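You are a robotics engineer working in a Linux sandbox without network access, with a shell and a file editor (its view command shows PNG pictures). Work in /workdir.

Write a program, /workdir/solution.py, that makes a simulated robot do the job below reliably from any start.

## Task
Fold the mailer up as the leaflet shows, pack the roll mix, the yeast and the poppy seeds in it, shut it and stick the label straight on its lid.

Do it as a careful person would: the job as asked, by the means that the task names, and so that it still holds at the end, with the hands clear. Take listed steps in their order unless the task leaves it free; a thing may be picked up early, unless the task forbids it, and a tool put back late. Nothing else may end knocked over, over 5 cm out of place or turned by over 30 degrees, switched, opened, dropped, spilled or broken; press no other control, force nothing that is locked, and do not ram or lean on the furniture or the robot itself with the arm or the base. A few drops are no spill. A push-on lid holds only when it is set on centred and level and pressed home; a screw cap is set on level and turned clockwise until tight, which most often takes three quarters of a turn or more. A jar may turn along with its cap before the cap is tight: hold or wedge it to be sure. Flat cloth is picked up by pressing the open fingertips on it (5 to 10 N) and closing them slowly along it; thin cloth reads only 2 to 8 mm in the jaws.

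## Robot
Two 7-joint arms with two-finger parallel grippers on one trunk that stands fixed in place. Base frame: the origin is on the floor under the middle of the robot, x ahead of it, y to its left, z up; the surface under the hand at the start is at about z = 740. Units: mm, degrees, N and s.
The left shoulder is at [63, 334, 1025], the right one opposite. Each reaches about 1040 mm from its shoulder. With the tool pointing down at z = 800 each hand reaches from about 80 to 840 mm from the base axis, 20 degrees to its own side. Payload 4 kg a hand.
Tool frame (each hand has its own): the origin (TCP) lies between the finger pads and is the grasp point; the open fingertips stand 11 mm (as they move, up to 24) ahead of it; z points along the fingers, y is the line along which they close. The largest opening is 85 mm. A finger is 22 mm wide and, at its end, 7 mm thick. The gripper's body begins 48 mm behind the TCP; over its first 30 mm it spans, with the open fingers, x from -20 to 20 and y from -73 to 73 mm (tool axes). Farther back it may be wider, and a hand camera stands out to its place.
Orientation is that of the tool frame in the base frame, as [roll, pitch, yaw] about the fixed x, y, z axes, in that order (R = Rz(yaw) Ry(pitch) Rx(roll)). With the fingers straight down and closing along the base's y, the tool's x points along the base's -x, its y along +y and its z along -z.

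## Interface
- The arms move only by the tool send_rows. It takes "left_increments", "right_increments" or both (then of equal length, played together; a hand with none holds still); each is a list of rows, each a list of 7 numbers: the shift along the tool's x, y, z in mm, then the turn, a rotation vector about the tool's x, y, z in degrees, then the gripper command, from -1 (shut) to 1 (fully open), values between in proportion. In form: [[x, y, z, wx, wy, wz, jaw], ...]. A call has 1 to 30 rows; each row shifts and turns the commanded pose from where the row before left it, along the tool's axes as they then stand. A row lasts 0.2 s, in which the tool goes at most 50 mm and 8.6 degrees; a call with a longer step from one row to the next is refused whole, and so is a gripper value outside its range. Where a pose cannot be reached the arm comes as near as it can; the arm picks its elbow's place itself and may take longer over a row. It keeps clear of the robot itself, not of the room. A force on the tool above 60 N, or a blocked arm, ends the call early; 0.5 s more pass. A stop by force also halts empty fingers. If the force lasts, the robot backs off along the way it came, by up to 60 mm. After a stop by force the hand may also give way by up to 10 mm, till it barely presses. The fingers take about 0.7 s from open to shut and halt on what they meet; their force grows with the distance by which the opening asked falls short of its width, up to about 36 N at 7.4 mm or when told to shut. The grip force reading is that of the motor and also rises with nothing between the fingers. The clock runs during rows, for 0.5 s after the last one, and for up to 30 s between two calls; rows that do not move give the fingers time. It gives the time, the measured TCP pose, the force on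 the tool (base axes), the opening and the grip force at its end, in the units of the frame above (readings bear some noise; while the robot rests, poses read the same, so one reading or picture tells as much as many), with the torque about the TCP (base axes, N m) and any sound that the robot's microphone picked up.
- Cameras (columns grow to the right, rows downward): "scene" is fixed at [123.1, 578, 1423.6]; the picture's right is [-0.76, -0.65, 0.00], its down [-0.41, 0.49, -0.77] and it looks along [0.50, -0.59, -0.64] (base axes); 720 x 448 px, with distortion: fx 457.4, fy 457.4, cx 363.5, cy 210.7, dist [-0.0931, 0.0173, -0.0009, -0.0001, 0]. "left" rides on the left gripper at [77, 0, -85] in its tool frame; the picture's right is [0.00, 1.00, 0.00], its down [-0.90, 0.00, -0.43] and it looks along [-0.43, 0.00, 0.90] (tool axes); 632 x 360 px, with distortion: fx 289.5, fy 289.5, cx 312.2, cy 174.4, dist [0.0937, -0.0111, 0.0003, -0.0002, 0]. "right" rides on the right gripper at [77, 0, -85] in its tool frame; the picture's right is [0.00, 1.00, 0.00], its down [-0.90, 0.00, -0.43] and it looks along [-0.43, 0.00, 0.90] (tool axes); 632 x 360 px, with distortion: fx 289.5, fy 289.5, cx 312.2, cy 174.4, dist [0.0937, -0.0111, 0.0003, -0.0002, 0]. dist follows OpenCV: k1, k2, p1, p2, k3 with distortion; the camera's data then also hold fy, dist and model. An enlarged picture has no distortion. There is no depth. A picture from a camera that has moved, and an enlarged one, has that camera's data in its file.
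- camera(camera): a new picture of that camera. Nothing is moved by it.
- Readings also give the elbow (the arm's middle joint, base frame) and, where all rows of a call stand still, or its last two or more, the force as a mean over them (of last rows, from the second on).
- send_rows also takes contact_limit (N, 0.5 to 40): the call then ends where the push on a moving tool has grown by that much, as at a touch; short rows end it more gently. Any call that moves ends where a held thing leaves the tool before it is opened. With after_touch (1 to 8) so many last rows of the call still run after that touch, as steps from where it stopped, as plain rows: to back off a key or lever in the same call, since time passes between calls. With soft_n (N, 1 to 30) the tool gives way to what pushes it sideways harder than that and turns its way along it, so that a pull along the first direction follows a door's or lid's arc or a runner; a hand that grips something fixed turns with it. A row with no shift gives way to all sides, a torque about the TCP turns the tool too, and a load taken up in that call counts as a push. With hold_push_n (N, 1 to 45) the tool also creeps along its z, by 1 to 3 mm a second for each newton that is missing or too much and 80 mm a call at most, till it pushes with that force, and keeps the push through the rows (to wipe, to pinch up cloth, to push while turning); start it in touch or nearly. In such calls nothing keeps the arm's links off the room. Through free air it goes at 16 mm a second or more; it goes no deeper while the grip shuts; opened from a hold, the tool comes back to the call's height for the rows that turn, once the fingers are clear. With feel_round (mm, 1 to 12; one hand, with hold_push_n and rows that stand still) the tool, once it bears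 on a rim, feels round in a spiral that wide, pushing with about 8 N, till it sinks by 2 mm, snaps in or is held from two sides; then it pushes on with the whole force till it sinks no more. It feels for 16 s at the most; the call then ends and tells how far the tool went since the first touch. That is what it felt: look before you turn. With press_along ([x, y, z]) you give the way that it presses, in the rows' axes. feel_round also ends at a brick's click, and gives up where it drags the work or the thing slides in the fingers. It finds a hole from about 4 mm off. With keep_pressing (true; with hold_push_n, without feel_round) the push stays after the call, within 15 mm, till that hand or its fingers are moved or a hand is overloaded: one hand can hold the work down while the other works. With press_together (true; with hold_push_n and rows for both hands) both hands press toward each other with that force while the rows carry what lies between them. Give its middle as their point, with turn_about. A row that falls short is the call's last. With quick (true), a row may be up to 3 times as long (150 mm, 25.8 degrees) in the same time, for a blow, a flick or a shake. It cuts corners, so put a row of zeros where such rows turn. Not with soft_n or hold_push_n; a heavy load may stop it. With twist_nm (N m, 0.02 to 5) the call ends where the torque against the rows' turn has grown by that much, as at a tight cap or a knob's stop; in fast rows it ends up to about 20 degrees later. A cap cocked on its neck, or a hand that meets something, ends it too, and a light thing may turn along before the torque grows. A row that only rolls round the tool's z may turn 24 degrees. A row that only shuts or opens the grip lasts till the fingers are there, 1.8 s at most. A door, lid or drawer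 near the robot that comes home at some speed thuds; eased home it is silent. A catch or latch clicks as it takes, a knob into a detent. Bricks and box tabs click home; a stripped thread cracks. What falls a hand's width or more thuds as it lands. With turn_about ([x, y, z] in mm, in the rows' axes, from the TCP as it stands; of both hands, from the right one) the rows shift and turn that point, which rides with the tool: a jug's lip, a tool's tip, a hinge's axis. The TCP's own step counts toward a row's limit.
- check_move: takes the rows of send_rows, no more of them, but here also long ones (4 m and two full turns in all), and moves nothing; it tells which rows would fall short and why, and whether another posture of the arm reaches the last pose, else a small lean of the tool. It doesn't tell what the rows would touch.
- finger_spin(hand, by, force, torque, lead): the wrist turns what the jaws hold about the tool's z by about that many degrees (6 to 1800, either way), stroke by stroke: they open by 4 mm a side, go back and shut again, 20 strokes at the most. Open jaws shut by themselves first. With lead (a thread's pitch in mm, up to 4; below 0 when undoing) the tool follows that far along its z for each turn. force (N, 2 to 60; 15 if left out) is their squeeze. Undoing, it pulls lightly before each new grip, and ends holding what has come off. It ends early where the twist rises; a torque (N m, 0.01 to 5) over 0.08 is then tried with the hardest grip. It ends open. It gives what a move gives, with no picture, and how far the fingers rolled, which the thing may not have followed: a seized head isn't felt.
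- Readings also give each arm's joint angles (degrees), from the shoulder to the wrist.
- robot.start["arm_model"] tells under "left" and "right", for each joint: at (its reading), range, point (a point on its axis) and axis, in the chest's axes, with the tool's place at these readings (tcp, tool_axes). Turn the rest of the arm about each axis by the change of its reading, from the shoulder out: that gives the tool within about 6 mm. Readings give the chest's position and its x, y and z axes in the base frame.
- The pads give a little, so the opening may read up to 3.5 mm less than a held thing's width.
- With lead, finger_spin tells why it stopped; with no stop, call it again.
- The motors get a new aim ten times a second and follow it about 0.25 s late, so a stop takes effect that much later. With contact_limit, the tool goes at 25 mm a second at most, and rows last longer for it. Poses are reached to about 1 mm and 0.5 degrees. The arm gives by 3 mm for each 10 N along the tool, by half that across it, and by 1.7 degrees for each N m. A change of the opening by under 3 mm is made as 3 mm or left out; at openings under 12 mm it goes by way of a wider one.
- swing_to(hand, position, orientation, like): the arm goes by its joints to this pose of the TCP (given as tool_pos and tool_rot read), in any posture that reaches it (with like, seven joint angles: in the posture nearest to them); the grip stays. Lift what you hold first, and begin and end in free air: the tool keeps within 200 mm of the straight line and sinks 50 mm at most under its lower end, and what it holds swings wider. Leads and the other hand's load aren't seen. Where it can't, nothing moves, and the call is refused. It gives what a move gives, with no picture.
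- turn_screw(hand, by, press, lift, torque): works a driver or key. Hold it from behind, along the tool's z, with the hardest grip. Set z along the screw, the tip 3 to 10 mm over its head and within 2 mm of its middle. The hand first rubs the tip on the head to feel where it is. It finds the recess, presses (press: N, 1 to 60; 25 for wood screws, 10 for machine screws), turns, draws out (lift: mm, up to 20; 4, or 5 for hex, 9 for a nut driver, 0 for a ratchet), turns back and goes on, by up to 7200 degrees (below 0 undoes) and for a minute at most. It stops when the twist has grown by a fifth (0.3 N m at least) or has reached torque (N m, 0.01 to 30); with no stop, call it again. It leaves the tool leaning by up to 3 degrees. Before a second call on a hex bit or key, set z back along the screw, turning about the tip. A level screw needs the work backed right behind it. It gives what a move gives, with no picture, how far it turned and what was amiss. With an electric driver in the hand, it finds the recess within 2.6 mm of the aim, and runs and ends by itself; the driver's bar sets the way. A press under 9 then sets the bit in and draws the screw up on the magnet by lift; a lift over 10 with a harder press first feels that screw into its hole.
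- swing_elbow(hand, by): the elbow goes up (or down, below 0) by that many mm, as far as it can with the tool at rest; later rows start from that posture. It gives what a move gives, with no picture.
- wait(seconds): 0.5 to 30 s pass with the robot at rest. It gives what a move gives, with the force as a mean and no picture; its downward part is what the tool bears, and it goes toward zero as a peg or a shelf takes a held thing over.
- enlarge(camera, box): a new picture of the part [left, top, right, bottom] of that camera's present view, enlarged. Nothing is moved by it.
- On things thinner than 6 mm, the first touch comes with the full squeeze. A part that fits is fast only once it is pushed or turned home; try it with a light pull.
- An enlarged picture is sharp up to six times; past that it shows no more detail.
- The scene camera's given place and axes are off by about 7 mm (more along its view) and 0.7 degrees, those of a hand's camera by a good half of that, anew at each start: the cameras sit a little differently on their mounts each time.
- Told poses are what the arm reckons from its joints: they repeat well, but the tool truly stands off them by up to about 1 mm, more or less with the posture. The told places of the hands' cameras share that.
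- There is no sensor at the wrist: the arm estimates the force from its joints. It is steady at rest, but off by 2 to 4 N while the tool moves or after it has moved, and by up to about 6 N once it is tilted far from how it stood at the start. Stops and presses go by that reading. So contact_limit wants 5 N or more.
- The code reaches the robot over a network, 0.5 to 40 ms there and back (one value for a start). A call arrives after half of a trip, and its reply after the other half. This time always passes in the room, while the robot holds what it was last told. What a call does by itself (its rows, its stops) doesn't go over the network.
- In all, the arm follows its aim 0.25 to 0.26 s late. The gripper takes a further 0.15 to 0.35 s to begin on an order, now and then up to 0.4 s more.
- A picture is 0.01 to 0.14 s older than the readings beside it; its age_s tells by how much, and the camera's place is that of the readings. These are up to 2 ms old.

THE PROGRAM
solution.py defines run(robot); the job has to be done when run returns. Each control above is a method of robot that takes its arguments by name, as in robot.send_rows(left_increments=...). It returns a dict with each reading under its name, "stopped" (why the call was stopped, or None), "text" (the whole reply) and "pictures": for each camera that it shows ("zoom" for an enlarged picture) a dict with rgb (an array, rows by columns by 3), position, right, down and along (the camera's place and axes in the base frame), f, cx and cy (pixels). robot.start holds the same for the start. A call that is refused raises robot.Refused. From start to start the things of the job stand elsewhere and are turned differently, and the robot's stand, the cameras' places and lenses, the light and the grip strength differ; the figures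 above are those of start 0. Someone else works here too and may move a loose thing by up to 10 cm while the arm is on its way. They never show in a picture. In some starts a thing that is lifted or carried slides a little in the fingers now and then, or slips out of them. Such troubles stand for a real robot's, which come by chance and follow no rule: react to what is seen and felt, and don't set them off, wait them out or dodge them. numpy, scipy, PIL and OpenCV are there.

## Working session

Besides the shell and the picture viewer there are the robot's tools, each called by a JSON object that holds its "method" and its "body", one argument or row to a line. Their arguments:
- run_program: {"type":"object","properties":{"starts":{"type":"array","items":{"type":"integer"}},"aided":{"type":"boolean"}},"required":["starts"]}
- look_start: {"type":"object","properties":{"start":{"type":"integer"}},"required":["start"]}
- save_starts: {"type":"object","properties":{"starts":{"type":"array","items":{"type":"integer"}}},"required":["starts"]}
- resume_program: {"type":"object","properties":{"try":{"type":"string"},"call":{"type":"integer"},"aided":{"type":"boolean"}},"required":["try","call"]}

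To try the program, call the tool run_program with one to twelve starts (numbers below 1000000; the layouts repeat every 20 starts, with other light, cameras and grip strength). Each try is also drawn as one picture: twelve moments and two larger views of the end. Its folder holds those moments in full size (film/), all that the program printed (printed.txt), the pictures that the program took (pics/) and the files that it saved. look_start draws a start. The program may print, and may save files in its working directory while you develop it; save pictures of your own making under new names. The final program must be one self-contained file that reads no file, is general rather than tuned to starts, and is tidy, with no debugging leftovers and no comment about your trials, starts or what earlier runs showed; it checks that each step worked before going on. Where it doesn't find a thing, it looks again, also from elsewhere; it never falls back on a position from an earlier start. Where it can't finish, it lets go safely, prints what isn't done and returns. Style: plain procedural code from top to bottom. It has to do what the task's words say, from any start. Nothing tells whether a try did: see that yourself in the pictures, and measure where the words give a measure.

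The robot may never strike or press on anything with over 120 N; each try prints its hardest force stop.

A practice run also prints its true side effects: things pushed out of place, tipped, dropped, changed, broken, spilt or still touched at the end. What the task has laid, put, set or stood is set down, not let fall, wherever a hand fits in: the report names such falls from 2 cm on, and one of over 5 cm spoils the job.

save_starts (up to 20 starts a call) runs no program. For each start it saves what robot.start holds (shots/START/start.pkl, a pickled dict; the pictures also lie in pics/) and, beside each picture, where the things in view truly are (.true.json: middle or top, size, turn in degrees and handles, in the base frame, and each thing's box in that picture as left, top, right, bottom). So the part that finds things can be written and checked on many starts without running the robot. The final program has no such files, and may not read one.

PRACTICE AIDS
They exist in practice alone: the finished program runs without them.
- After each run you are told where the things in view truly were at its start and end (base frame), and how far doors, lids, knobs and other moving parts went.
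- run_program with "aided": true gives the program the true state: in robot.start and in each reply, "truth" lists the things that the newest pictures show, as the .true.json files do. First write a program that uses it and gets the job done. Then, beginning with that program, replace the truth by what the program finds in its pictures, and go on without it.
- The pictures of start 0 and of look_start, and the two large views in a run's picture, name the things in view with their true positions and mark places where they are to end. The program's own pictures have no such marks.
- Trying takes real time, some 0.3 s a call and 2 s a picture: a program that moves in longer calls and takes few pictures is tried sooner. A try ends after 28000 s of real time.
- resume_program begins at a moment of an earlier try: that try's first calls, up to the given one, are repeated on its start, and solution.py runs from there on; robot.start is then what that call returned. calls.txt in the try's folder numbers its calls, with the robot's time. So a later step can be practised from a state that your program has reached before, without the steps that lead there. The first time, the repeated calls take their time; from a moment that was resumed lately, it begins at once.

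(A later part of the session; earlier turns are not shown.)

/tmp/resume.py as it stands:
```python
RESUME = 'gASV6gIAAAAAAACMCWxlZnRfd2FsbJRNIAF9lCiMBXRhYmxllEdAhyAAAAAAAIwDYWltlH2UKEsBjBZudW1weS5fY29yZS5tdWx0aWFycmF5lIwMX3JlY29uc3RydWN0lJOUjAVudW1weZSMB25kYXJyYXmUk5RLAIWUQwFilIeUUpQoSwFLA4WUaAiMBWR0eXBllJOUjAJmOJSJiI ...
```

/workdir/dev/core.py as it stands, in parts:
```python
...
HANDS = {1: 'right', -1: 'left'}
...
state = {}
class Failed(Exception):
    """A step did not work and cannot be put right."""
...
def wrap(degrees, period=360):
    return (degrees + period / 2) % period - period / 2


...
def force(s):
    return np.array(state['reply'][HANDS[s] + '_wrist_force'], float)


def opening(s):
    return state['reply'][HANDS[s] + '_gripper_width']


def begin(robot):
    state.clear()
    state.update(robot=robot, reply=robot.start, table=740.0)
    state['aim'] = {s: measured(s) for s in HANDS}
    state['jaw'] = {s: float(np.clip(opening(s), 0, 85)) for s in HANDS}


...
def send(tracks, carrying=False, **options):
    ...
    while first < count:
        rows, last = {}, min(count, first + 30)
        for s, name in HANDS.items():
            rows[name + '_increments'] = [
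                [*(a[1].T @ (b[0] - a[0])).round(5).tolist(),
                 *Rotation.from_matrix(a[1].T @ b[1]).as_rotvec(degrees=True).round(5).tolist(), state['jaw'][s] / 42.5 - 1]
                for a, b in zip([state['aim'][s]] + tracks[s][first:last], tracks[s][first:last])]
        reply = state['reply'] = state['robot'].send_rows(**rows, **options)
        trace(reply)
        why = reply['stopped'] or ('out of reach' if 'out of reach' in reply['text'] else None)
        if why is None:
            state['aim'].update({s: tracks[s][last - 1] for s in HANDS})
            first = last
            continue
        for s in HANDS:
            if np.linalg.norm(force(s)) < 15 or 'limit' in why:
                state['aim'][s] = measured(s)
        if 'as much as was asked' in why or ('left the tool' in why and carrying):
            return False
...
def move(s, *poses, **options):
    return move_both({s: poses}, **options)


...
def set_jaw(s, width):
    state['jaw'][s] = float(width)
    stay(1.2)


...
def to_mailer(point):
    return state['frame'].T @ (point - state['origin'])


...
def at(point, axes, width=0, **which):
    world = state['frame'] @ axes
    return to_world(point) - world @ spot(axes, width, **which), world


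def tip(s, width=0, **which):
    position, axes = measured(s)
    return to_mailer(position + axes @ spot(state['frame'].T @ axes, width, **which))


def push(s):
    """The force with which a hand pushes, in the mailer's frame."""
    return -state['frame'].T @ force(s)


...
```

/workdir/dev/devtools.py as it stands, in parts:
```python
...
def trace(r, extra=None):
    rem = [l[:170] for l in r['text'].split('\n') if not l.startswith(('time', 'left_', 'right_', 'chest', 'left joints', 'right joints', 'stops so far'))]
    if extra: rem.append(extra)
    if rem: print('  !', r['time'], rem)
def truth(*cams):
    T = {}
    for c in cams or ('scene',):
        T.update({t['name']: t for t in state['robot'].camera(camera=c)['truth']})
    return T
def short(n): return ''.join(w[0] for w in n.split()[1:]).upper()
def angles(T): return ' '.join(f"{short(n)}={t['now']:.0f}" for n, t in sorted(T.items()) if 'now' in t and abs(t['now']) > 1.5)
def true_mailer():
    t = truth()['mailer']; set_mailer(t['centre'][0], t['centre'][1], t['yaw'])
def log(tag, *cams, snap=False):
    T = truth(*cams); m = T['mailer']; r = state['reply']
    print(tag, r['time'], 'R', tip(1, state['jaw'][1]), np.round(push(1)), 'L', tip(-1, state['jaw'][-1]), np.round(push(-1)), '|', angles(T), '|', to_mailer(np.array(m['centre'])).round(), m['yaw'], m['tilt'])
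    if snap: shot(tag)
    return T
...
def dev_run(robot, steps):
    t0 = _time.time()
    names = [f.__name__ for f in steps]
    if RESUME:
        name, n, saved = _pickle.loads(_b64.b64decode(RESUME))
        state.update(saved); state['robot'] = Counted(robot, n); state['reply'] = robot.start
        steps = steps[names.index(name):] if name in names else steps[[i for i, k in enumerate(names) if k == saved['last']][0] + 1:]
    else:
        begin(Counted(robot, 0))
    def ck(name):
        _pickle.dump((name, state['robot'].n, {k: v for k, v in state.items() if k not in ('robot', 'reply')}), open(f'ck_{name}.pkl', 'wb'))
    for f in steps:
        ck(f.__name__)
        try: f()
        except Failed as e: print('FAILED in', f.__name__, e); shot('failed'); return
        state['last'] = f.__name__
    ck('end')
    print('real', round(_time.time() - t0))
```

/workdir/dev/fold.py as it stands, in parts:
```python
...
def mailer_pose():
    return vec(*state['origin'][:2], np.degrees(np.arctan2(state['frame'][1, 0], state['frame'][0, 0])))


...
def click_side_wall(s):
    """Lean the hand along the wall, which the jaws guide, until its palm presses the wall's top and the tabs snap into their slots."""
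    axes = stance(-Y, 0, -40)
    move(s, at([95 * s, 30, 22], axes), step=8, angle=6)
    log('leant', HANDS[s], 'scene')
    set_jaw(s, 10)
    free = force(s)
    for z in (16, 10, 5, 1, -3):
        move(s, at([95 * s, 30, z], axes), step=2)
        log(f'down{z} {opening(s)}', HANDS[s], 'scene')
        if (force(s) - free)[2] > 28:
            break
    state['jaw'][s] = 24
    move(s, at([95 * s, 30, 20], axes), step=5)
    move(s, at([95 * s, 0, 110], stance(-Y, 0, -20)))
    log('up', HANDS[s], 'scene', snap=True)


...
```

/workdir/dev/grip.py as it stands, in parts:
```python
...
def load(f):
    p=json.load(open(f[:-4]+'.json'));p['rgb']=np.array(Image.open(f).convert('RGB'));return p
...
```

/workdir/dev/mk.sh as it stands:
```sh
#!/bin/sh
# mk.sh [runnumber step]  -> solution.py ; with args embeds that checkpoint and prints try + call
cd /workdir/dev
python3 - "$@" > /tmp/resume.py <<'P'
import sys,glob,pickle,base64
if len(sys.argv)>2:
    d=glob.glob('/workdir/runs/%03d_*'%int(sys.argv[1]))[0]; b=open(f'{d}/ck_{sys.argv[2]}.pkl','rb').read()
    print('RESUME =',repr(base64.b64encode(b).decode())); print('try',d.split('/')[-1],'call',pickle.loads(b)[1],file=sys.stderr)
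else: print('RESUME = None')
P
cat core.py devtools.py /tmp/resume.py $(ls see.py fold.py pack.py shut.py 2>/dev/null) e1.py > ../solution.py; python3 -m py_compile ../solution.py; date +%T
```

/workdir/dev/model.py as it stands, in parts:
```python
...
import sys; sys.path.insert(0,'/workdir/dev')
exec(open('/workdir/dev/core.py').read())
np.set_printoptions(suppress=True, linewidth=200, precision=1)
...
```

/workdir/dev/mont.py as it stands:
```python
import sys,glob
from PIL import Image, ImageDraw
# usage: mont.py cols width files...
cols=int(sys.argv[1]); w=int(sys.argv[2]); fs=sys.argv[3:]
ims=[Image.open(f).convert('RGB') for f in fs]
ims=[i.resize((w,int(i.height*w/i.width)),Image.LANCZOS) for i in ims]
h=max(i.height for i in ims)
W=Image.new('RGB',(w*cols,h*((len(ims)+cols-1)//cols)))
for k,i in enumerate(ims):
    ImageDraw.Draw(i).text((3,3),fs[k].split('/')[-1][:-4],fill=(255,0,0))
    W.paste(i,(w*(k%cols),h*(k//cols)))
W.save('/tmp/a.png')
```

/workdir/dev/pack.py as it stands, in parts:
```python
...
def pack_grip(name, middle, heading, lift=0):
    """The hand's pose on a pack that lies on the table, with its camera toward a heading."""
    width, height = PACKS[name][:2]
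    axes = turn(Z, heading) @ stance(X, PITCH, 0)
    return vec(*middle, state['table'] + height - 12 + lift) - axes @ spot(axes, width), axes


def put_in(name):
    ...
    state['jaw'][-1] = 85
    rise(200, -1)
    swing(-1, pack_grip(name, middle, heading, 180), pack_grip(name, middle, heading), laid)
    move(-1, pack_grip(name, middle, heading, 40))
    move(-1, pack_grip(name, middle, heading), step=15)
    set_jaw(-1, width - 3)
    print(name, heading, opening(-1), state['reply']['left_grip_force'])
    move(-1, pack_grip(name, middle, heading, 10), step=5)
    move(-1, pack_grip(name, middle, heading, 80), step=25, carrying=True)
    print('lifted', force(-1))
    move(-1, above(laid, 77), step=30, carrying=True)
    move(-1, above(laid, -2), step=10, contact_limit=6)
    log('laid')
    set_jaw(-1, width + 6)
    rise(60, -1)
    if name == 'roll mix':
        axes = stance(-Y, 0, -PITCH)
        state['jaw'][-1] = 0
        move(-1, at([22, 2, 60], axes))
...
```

{"method": "resume_program", "body": {
  "try": "036_start1",
  "call": 288,
  "aided": true
}}

```text
start 1: the program ran to its end; ended at 526 s after 102 calls; force stops 1, the hardest at 74 N; side effects: kit box left inner is still touched; picture: runs/037_start1/film.png
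truly, at the start (base frame, mm): mailer middle [401.0, 103.0, 741.0], turned -104.0 degrees; roll mix middle [614.0, 396.0, 756.0], turned -65.0 degrees; mailer inside top [405.0, 102.0, 743.0], turned -104.0 degrees; yeast middle [407.0, 440.0, 750.0], turned -83.0 degrees; poppy seeds middle [559.0, 270.0, 750.0], turned 98.0 degrees; label middle [534.0, -235.0, 815.0], turned -78.0 degrees; mailer right back ear middle [456.0, -36.0, 741.0], turned to 0.0 degrees (shut 90.0, open 0.0); mailer right lid wing middle [546.0, -44.0, 741.0], turned to 0.0 degrees (shut 90.0, open 0.0); mailer right wall top middle [363.0, -53.0, 741.0], turned to 0.0 degrees (shut 90.0, open 0.0); mailer right outer wall middle [370.0, -21.0, 741.0], turned to -0.0 degrees (shut 90.0, open 0.0); mailer right inner wall middle [355.0, -84.0, 741.0], turned to 0.0 degrees (shut 90.0, open 0.0); label feeder middle [569.0, -227.0, 777.0], turned -78.0 degrees; mailer back wall middle [486.0, 82.0, 741.0], turned to -0.0 degrees (shut 90.0, open 0.0); mailer lid middle [570.0, 61.0, 741.0], turned to -0.0 degrees (shut 90.0, open 0.0); mailer right front ear middle [288.0, 6.0, 741.0], turned to -0.0 degrees (shut 90.0, open 0.0); mailer left inner wall middle [446.0, 289.0, 741.0], turned to 0.0 degrees (shut 90.0, open 0.0)
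truly, at the end (base frame, mm): mailer middle [392.0, -26.0, 741.0], turned -97.0 degrees; roll mix middle [613.0, 396.0, 756.0], turned -66.0 degrees; mailer inside top [396.0, -26.0, 743.0], turned -97.0 degrees; yeast middle [407.0, 440.0, 750.0], turned -83.0 degrees; poppy seeds middle [559.0, 270.0, 750.0], turned 98.0 degrees; label middle [534.0, -235.0, 815.0], turned -78.0 degrees; mailer left inner wall middle [405.0, 78.0, 798.0], turned to 87.6 degrees (shut 90.0, open 0.0); mailer left wall top middle [408.0, 106.0, 792.0], turned to 32.9 degrees (shut 90.0, open 0.0); mailer left lid wing middle [466.0, 74.0, 858.0], turned to 1.4 degrees (shut 90.0, open 0.0); mailer left outer wall middle [406.0, 89.0, 765.0], turned to 54.1 degrees (shut 90.0, open 0.0); mailer left front ear middle [370.0, 74.0, 770.0], turned to 85.7 degrees (shut 90.0, open 0.0); mailer lid middle [453.0, -33.0, 857.0], turned to 0.4 degrees (shut 90.0, open 0.0); mailer back wall middle [451.0, -33.0, 771.0], turned to 88.6 degrees (shut 90.0, open 0.0); mailer front wall middle [332.0, -18.0, 770.0], turned to 88.2 degrees (shut 90.0, open 0.0); mailer tuck flap middle [454.0, -34.0, 940.0], turned to 1.3 degrees (shut 90.0, open 0.0); mailer right wall top middle [380.0, -120.0, 800.0], turned to 81.8 degrees (shut 90.0, open 0.0)
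truly, parts that move: mailer right back ear turns from 90 (shut) to 0 (open) degrees: 0 at the start, 0 to 90.1 on the way, 89.5 at the end; mailer right lid wing turns from 90 (shut) to 0 (open) degrees: 0 at the start, 0 to 0.3 on the way, 0.3 at the end; mailer right wall top turns from 90 (shut) to 0 (open) degrees: 0 at the start, -2 to 85 on the way, 81.8 at the end; mailer right outer wall turns from 90 (shut) to 0 (open) degrees: -0 at the start, -0 to 90.5 on the way, 89.6 at the end; mailer right inner wall turns from 90 (shut) to 0 (open) degrees: 0 at the start, 0 to 129.9 on the way, 97.4 at the end; mailer back wall turns from 90 (shut) to 0 (open) degrees: -0 at the start, -0 to 88.6 on the way, 88.6 at the end; mailer lid turns from 90 (shut) to 0 (open) degrees: -0 at the start, -0.1 to 9.2 on the way, 0.4 at the end; mailer right front ear turns from 90 (shut) to 0 (open) degrees: -0 at the start, -0 to 90.1 on the way, 89.5 at the end
 -7.] | LBE=90 LFE=90 LIW=135 LOW=90 LWT=25 RBE=90 RFE=90 RIW=97 ROW=90 RWT=82 | [0. 0. 1.] -92.0 0
  ! 477.6 ['stopped in row 6 (left hand): the held thing left the tool; the commanded pose is now the measured one']
leant 479.6 R [45.7 -0.2  4.8] [ -5.   1. -39.] L [-93.2  29.8  22.8] [-0.  5. -4.] | LBE=90 LFE=90 LIW=125 LOW=90 LWT=47 RBE=90 RFE=90 RIW=97 ROW=90 RWT=82 | [-1.  2.  1.] -93.0 0
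  ! 482.2 ['stopped in row 6 (left hand): the held thing left the tool; the commanded pose is now the measured one']
down16 10.8 484.4 R [46.1 -0.8  4.8] [ -5.   4. -40.] L [-94.5  32.2  18.9] [ 0.  0. -9.] | LBE=90 LFE=90 LIW=122 LOW=90 LWT=55 RBE=90 RFE=90 RIW=97 ROW=90 RWT=82 | [-0.  1.  1.] -93.0 0
down10 10.4 485.6 R [46.1 -0.8  4.8] [ -5.   4. -40.] L [-94.6  32.5  15.2] [  1.   0. -15.] | LBE=90 LFE=90 LIW=120 LOW=90 LWT=58 RBE=90 RFE=90 RIW=97 ROW=90 RWT=82 | [-0.  1.  1.] -93.0 0
down5 10.4 486.8 R [46.1 -0.8  4.8] [ -5.   4. -40.] L [-94.5  32.3  13.8] [  1.   1. -22.] | LBE=90 LFE=90 LIW=109 LOW=90 LWT=69 RBE=90 RFE=90 RIW=97 ROW=90 RWT=82 | [-0.  1.  1.] -93.0 0
down1 10.4 487.7 R [46.1 -0.8  4.8] [ -5.   4. -40.] L [-94.6  32.1  13.3] [  0.   0. -30.] | LBE=90 LFE=90 LIW=109 LOW=90 LWT=69 RBE=90 RFE=90 RIW=97 ROW=90 RWT=82 | [-0.  1.  1.] -93.0 0
down-3 10.4 488.6 R [46.1 -0.8  4.8] [ -5.   3. -40.] L [-94.7  31.6  12.8] [  1.   0. -40.] | LBE=90 LFE=90 LIW=109 LOW=90 LWT=70 RBE=90 RFE=90 RIW=97 ROW=90 RWT=82 | [-0.  1.  1.] -93.0 0
up 491.5 R [45.9 -0.8  4.8] [ -5.   4. -40.] L [-95.7  -0.6 110.2] [-1. -2.  0.] | BW=88 FW=88 LIW=75 LWT=36 RBE=90 RFE=90 RIW=97 ROW=90 RWT=82 | [-0.  1.  1.] -93.0 0
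roll mix 115.0 51.2 9.0
  ! 514.8 ['stopped in row 3 (left hand): the held thing left the tool; the commanded pose is now the measured one']
lifted [ 2.6 -0.4  0. ]
  ! 520.5 ["stopped in row 5 (left hand): the force on the tool changed by as much as was asked; the commanded pose now lies on the row's line, as far along as the tool got"]
laid 520.5 R [323.6   3.7 265.2] [-0.  0.  1.] L [-25.5   1.8  58.5] [-1. -1. -2.] | BW=89 FW=88 LFE=84 LIW=81 LOW=45 LWT=41 RWT=82 | [ 67. -19.   1.] -96.0 0
  ! 526.1 ['stopped in row 4 (left hand): the force on the tool passed its limit at 74 N (the readings are from after the stop); the commanded pose is now the measured one']
FAILED in pack_all an arm was stopped: stopped in row 4 (left hand): the force on the tool passed its limit at 74 N (the readings are from after the stop); the commanded pose is now the measured one
```

```bash
cd /workdir; head -14 runs/037_start1/printed.txt | cut -c1-250; python3 dev/mont.py 2 800 runs/037_start1/s*.png
```

```text
  ! 427.9 ['swing -1 sw 20 margin -180']
flap 0.4 [17.6 -0.8 -3.7] 437.6 R [45.7 -1.1  4.9] [-12.   0. -38.] L [-139.5    0.7   54.3] [ 5. -1. -5.] | LBE=72 LFE=70 LIW=61 LWT=10 RBE=90 RFE=90 RIW=97 ROW=90 RWT=82 | [0. 0. 1.] -92.0 0
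up80 445.3 R [45.8 -1.   5.1] [ -3.   2. -37.] L [-152.1    0.2   31.9] [ 2. -1. -1.] | LBE=72 LFE=70 LIW=65 LOW=5 LWT=12 RBE=90 RFE=90 RIW=97 ROW=90 RWT=82 | [0. 0. 1.] -92.0 0
pinched 449.2 R [45.8 -1.   5.1] [ -3.   2. -37.] L [-162.6    0.1   30.6] [ 3. -1. -2.] | LBE=72 LFE=70 LIW=73 LOW=6 LWT=11 RBE=90 RFE=90 RIW=97 ROW=90 RWT=82 | [0. 0. 1.] -92.0 0
2.8
held 457.3 R [45.8 -0.9  5.1] [ -3.   2. -37.] L [-98.1   0.2  87.7] [ 3. -1.  3.] | BW=87 FW=88 LIW=3 LWT=-2 RBE=90 RFE=90 RIW=97 ROW=90 RWT=82 | [0. 0. 1.] -92.0 0
free 462.2 R [45.8 -0.9  5.1] [ -3.   2. -37.] L [-98.2  -0.2 160.6] [-0. -1.  0.] | BW=88 FW=88 LIW=25 RBE=90 RFE=90 RIW=97 ROW=90 RWT=82 | [0. 0. 1.] -92.0 0
roll 467.9 R [45.8 -0.9  5.1] [ -3.   1. -37.] L [-80.2  -0.   54.7] [ 0. -2. -2.] | LBE=90 LFE=90 LIW=94 LOW=90 LWT=13 RBE=90 RFE=90 RIW=97 ROW=90 RWT=82 | [0. 0. 1.] -92.0 0
gap42 42.0 469.5 R [45.8 -0.9  5.1] [ -3.   1. -36.] L [-81.    0.1  45.2] [ 0. -2. -4.] | LBE=90 LFE=90 LIW=108 LOW=90 LWT=12 RBE=90 RFE=90 RIW=97 ROW=90 RWT=82 | [0. 0. 1.] -92.0 0
gap34 34.0 470.7 R [45.8 -0.9  5.1] [ -3.   1. -37.] L [-85.1  -0.2  37.6] [-1. -1. -3.] | LBE=89 LFE=89 LIW=124 LOW=88 LWT=10 RBE=90 RFE=90 RIW=97 ROW=90 RWT=82 | [0. 0. 1.] -92.0 0
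gap24 24.4 471.8 R [45.8 -0.9  5.1] [ -3.   1. -36.] L [-89.3   0.4  31.3] [-5.  1. -2.] | LBE=90 LFE=90 LIW=141 LOW=90 LWT=10 RBE=90 RFE=90 RIW=97 ROW=90 RWT=82 | [0. 0. 1.] -92.0 0
gap14 18.4 472.9 R [45.8 -0.9  5.1] [ -3.   1. -36.] L [-90.8   0.4  29. ] [-10.   2.  -7.] | LBE=90 LFE=90 LIW=135 LOW=90 LWT=25 RBE=90 RFE=90 RIW=97 ROW=90 RWT=82 | [0. 0. 1.] -92.0 0
  ! 477.6 ['stopped in row 6 (left hand): the held thing left the tool; the commanded pose is now the measured one']
leant 479.6 R [45.7 -0.2  4.8] [ -5.   1. -39.] L [-93.2  29.8  22.8] [-0.  5. -4.] | LBE=90 LFE=90 LIW=125 LOW=90 LWT=47 RBE=90 RFE=90 RIW=97 ROW=90 RWT=82 | [-1.  2.  1.] -93.0 0
```

View /tmp/a.png

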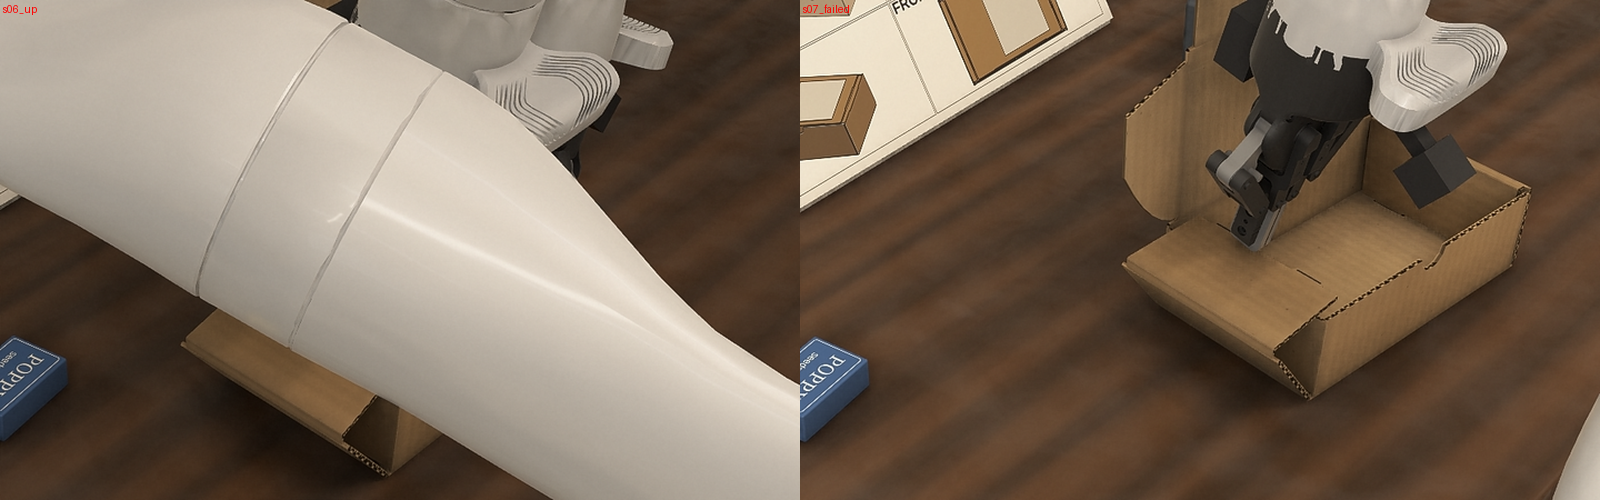

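```bash
cd /workdir; python3 - <<'E'
import pickle
s=pickle.load(open('/workdir/shots/1/start.pkl','rb'))
print([j['range'] for j in s['arm_model']['left']['joints']] if 'joints' in s['arm_model']['left'] else s['arm_model']['left'])
p='/workdir/dev/core.py'; t=open(p).read()
t=t.replace("""        trace(reply)
        why""","""        trace(reply)
        state['clicks'] += sum(line.count('click') for line in reply['text'].splitlines() if line.startswith('heard'))
        why""").replace("table=740.0)","table=740.0, clicks=0)")
open(p,'w').write(t)
p='/workdir/dev/devtools.py'; t=open(p).read()
t=t.replace("state.update(saved);","state['clicks'] = 0; state.update(saved);")
t=t.replace("def angles(T): return ' '.join(f\"{short(n)}={t['now']:.0f}\" for n, t in sorted(T.items()) if 'now' in t and abs(t['now']) > 1.5)",
"""def angles(T):
    last = state.setdefault('angles', {}); out = []
    for n, t in sorted(T.items()):
        if 'now' in t and abs(t['now'] - last.get(n, 0)) > 0.9: out.append(f"{short(n)}={t['now']:.0f}"); last[n] = t['now']
    return ' '.join(out)""")
t=t.replace("print(tag, r['time'], 'R', tip(1, state['jaw'][1]), np.round(push(1)), 'L', tip(-1, state['jaw'][-1]), np.round(push(-1)), '|', angles(T), '|', to_mailer(np.array(m['centre'])).round(), m['yaw'], m['tilt'])",
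"""i = lambda v: ','.join(f'{x + 0.01:.0f}' for x in v)
    print(tag, round(r['time']), 'R', i(tip(1, state['jaw'][1])), 'f', i(push(1)), 'L', i(tip(-1, state['jaw'][-1])), 'f', i(push(-1)), '|', angles(T), '|', i(to_mailer(np.array(m['centre']))), round(wrap(m['yaw'] - mailer_pose()[2])), m['tilt'])""")
t=t.replace("if rem: print('  !', r['time'], rem)","if rem: print('  !', round(r['time']), [x.replace('the held thing left the tool; the commanded pose is now the measured one', 'LEFT')[:110] for x in rem])")
open(p,'w').write(t)
p='/workdir/dev/fold.py'; t=open(p).read()
a=t.index("    set_jaw(s, 10)\n"); b=t.index("    state['jaw'][s] = 24")
t=t[:a]+'''    before, free = state['clicks'], force(s)
    for gap in (9, 8, 9.5, 6.5):
        set_jaw(s, gap)
        for height in (15, 10, 6, 2, -2, -6):
            move(s, at([95 * s, 30, height], axes), step=2.5)
            log(f'down{height} {opening(s)}', HANDS[s], 'scene')
            if (force(s) - free)[2] > (26 if state['clicks'] >= before + 2 else 36):
                break
        if state['clicks'] >= before + 2:
            break
        state['jaw'][s] = 14
        move(s, at([95 * s, 30, 17], axes), step=5)
    else:
        raise Failed('the tabs of a side wall do not snap into their slots')
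'''+t[b:]
open(p,'w').write(t)
p='/workdir/dev/pack.py'; t=open(p).read()
t=t.replace('''    move(-1, pack_grip(name, middle, heading, 80), step=25, carrying=True)
    print('lifted', force(-1))
''','''    print('lift10', truth('left')[name]['centre'], opening(-1), force(-1))
    if not move(-1, pack_grip(name, middle, heading, 80), step=25, carrying=True):
        print(truth('left')[name], opening(-1))
        set_jaw(-1, 85)
        return put_in(name)
    print('lifted', force(-1), opening(-1))
''')
open(p,'w').write(t)
E
dev/mk.sh 37 left_roll
```

```text
{'at': [5.82, 15.24, 29.49, 86.15, -7.48, 80.63, -155.99], 'range': [[-175.0, 175.0], [-126.0, 126.0], [-175.0, 175.0], [2.0, 145.0], [-175.0, 175.0], [-117.0, 117.0], [-175.0, 175.0]], 'point': [[60.0, 330.0, -128.4], [60.5, 335.3, 0.0], [116.2, 336.1, 203.0], [173.7, 324.6, 405.1], [363.9, 402.6, 370.2], [459.5, 445.0, 352.9], [459.3, 444.9, 185.5]], 'axis': [[0.0, 0.0, -1.0], [0.1014, 0.9948, 0.0], [0.2615, -0.0267, 0.9648], [-0.3842, 0.9141, 0.1294], [0.901, 0.4018, -0.1635], [-0.4071, 0.9134, 0.001], [-0.0011, 0.0007, -1.0]], 'slides': [False, False, False, False, False, False, False], 'tcp': [459.2, 445.0, 43.4], 'tool_axes': [[-1.0, -0.0003, 0.0011], [-0.0003, 1.0, 0.0007], [-0.0011, 0.0007, -1.0]]}
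23:05:35try 037_start1 call 325
```

```bash
cd /workdir && wc -l dev/*.py && cat dev/core.py
```

```text
  281 dev/core.py
   63 dev/devtools.py
    6 dev/e1.py
  283 dev/fold.py
   37 dev/geo.py
   23 dev/grip.py
  122 dev/lib0.py
   73 dev/model.py
   12 dev/mont.py
   62 dev/pack.py
   19 dev/top.py
  981 total
import re

import numpy as np
import cv2
from scipy.optimize import least_squares
from scipy.spatial.transform import Rotation

X, Y, Z = np.eye(3)
HANDS = {1: 'right', -1: 'left'}
JOINT_LIMITS = np.array([175, 126, 175, 145, 175, 117, 175.])
state = {}


class Failed(Exception):
    """A step did not work and cannot be put right."""


def vec(*values):
    return np.array(values, float)


def unit(v):
    v = np.asarray(v, float)
    return v / np.linalg.norm(v)


def turn(axis, degrees):
    return Rotation.from_rotvec(unit(axis) * np.radians(degrees)).as_matrix()


def sin(degrees):
    return np.sin(np.radians(degrees))


def cos(degrees):
    return np.cos(np.radians(degrees))


def wrap(degrees, period=360):
    return (degrees + period / 2) % period - period / 2


# ---------------------------------------------------------------- the arms

def measured(s):
    reply, name = state['reply'], HANDS[s]
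    return (np.array(reply[name + '_tool_pos'], float),
            Rotation.from_euler('xyz', reply[name + '_tool_rot'], degrees=True).as_matrix())


def force(s):
    return np.array(state['reply'][HANDS[s] + '_wrist_force'], float)


def opening(s):
    return state['reply'][HANDS[s] + '_gripper_width']


def begin(robot):
    state.clear()
    state.update(robot=robot, reply=robot.start, table=740.0, clicks=0)
    state['aim'] = {s: measured(s) for s in HANDS}
    state['jaw'] = {s: float(np.clip(opening(s), 0, 85)) for s in HANDS}


def tip_length(width):
    """How far the fingertips stand ahead of the tool's origin at an opening."""
    return np.sqrt(57.5 ** 2 - (width / 2 - 5.5) ** 2) - 33.2


def blend(a, b, k):
    swing = Rotation.from_matrix(a[1].T @ b[1]).as_rotvec()
    return a[0] + (b[0] - a[0]) * k, a[1] @ Rotation.from_rotvec(swing * k).as_matrix()


def row_count(a, b, step, angle):
    swing = np.degrees(Rotation.from_matrix(a[1].T @ b[1]).magnitude())
    return int(np.ceil(max(1, np.linalg.norm(b[0] - a[0]) / step, swing / angle) - 1e-6))


def send(tracks, carrying=False, **options):
    """Play one pose per row. A hand without a track gets rows that stand still, so that it keeps its push.

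    Returns False if a touch that was asked for ended the move or if a carried thing was lost."""
    count = max(len(track) for track in tracks.values())
    tracks = {s: tracks.get(s, [state['aim'][s]] * count) for s in HANDS}
    first = 0
    while first < count:
        rows, last = {}, min(count, first + 30)
        for s, name in HANDS.items():
            rows[name + '_increments'] = [
                [*(a[1].T @ (b[0] - a[0])).round(5).tolist(),
                 *Rotation.from_matrix(a[1].T @ b[1]).as_rotvec(degrees=True).round(5).tolist(), state['jaw'][s] / 42.5 - 1]
                for a, b in zip([state['aim'][s]] + tracks[s][first:last], tracks[s][first:last])]
        reply = state['reply'] = state['robot'].send_rows(**rows, **options)
        trace(reply)
        state['clicks'] += sum(line.count('click') for line in reply['text'].splitlines() if line.startswith('heard'))
        why = reply['stopped'] or ('out of reach' if 'out of reach' in reply['text'] else None)
        if why is None:
            state['aim'].update({s: tracks[s][last - 1] for s in HANDS})
            first = last
            continue
        for s in HANDS:
            if np.linalg.norm(force(s)) < 15 or 'limit' in why:
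                state['aim'][s] = measured(s)
        if 'as much as was asked' in why or ('left the tool' in why and carrying):
            return False
        if 'left the tool' not in why:
            raise Failed('an arm was stopped: ' + why)
        first = min(count - 1, first + int(re.search(r'row (\d+)', why).group(1)) - 1)
        move_both({s: [tracks[s][first]] for s in HANDS}, step=20)
        first += 1
    return True


def move_both(ways, step=40, angle=8, **options):
    """Take each hand through its list of poses; the lists are equally long and played together."""
    tracks = {s: [] for s in ways}
    for i in range(len(next(iter(ways.values())))):
        starts = {s: ways[s][i - 1] if i else state['aim'][s] for s in ways}
        count = max(row_count(starts[s], ways[s][i], step, angle) for s in ways)
        for s in ways:
            tracks[s] += [blend(starts[s], ways[s][i], (k + 1) / count) for k in range(count)]
    return send(tracks, **options)


def move(s, *poses, **options):
    return move_both({s: poses}, **options)


def shift(s, by, **options):
    position, axes = state['aim'][s]
    return move(s, (position + by, axes), **options)


def stay(seconds):
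    return send({1: [state['aim'][1]] * max(1, round(seconds / 0.2))})


def set_jaw(s, width):
    state['jaw'][s] = float(width)
    stay(1.2)


def posture(s, pose, swivel):
    """Joint angles for a tool pose with the elbow swung outward by so many degrees, or None."""
    position, axes = pose
    shoulder = vec(60, -330 * s, 1025)
    wrist = position - 309.5 * axes[:, 2]
    span = np.linalg.norm(wrist - shoulder)
    if not 250 < span < 730:
        return None
    line = (wrist - shoulder) / span
    along = (420.8 ** 2 - 314.3 ** 2 + span ** 2) / (2 * span)
    elbow = shoulder + along * line + np.sqrt(420.8 ** 2 - along ** 2) * (turn(line, s * swivel) @ unit(Z - line * line[2]))
    frame, angles = np.eye(3), []
    for link in (elbow - shoulder, wrist - elbow, axes[:, 2]):
        x, y, z = frame.T @ unit(link)
        about_z, about_y = np.degrees(np.arctan2(y, x)), np.degrees(np.arccos(np.clip(z, -1, 1)))
        frame = frame @ turn(Z, about_z) @ turn(Y, about_y)
        angles += [about_z, about_y]
    x, y, _ = -frame.T @ axes[:, 0]
    return vec(*angles, np.degrees(np.arctan2(y, x))) * [s, 1, -s, 1, -s, 1, -s]


def best_swivel(s, poses):
    """The elbow's place that keeps the joints farthest from their ends through these poses, and that margin."""
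    best = (-np.inf, 20, -180)
    for swivel in range(-20, 71, 10):
        joints = [posture(s, pose, swivel) for pose in poses]
        if any(q is None for q in joints):
            continue
        margin = (JOINT_LIMITS - np.abs(np.unwrap(joints, period=360, axis=0))).min()
        best = max(best, (min(margin, 20) - 0.2 * abs(swivel - 20), swivel, margin))
    return best[1:]


def swing(s, *poses):
    """Go by the joints to the first pose, in a posture that also suits the others."""
    position, axes = poses[0]
    swivel, margin = best_swivel(s, poses)
    like = posture(s, poses[0], swivel)
    if like is None:
        raise Failed('a pose is out of reach')
    state['reply'] = state['robot'].swing_to(
        hand=HANDS[s], position=position.tolist(), like=like.tolist(),
        orientation=Rotation.from_matrix(axes).as_euler('xyz', degrees=True).tolist())
    trace(state['reply'], f'swing {s} sw {swivel} margin {margin:.0f}' if margin < 12 else None)
    state['aim'][s] = poses[0]


# ---------------------------------------------------------------- poses in the mailer's frame
# u points to the mailer's right, v to its back (the lid), z up; the origin is on the table under the base's middle.

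def set_mailer(x, y, yaw):
    state['origin'], state['frame'] = vec(x, y, state['table']), turn(Z, yaw)


def to_world(point):
    return state['origin'] + state['frame'] @ np.asarray(point, float)


def to_mailer(point):
    return state['frame'].T @ (point - state['origin'])


def stance(camera, lean_u=0, lean_v=0):
    """Tool axes: the hand leans from its fingertips toward +u and +v by these angles, its camera stands out that way."""
    z = -unit([np.tan(np.radians(lean_u)), np.tan(np.radians(lean_v)), 1])
    x = unit(np.asarray(camera, float) - z * (z @ camera))
    return np.column_stack([x, np.cross(z, x), z])


def spot(axes, width=0, lead=None, pad=None):
    """A point of the fingertips in the tool's frame: their middle, the middle of the outer edge that leads
    in a direction, or the end of the pad that faces a direction."""
    point = vec(0, 0, tip_length(width))
    if lead is not None:
        x, y, _ = axes.T @ np.asarray(lead, float)
        point += [11 * np.sign(x), 0, 0] if abs(x) > abs(y) else [0, (7 + width / 2) * np.sign(y), 0]
    if pad is not None:
        point[1] -= width / 2 * np.sign(axes[:, 1] @ pad)
    return point


def at(point, axes, width=0, **which):
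    world = state['frame'] @ axes
    return to_world(point) - world @ spot(axes, width, **which), world


def tip(s, width=0, **which):
    position, axes = measured(s)
    return to_mailer(position + axes @ spot(state['frame'].T @ axes, width, **which))


def push(s):
    """The force with which a hand pushes, in the mailer's frame."""
    return -state['frame'].T @ force(s)


def park_pose(s, axes):
    return vec(400, np.clip(state['origin'][1] - s * 330, -520, 520), state['table'] + 290), axes


def prepare(s, width, *poses):
    """Turn a hand at its parking place into the stance of the work to come."""
    rest = park_pose(s, poses[0][1])
    state['jaw'][s] = float(width)
    position, axes = state['aim'][s]
    move(s, (vec(*position[:2], max(position[2], rest[0][2] - 100)), axes), (rest[0], axes))
    swing(s, rest, *poses)


def above(pose, height):
    return pose[0] + Z * height, pose[1]


def press_down(newtons, *hands):
    """Press the fingertips, which stand just over the work, straight down on it."""
    stay(0.4)
    free = {s: force(s) for s in hands}
    inward = {s: unit((vec(60, -330 * s, 0) - state['aim'][s][0]) * [1, 1, 0]) for s in hands}
    steps = {s: -Z * (4 + newtons / 6) + inward[s] * newtons / 20 for s in hands}
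    for _ in range(7):
        move_both({s: [(state['aim'][s][0] + steps[s], state['aim'][s][1])] for s in hands}, step=5)
        loads = {s: force(s) - free[s] for s in hands}
        if all(abs(newtons - load[2]) < 3 and np.hypot(*load[:2]) < 3 for load in loads.values()):
            return
        for s, load in loads.items():
            depth = np.clip((newtons - load[2]) / 2.2, -8, 9)
            steps[s] = -Z * depth + inward[s] * depth * 0.3 + load * [0.25, 0.25, 0]


def rise(height, *hands):
    """Take hands straight up until their fingertips are this far over the table."""
    ways = {}
    for s in hands:
        position, axes = measured(s)[0], state['aim'][s][1]
        lacking = state['table'] + height - (position + axes @ spot(axes, state['jaw'][s]))[2]
        ways[s] = [(position + Z * min(5, max(lacking, 0)), axes), (position + Z * max(lacking, 0), axes)]
    move_both(ways, step=30)
```

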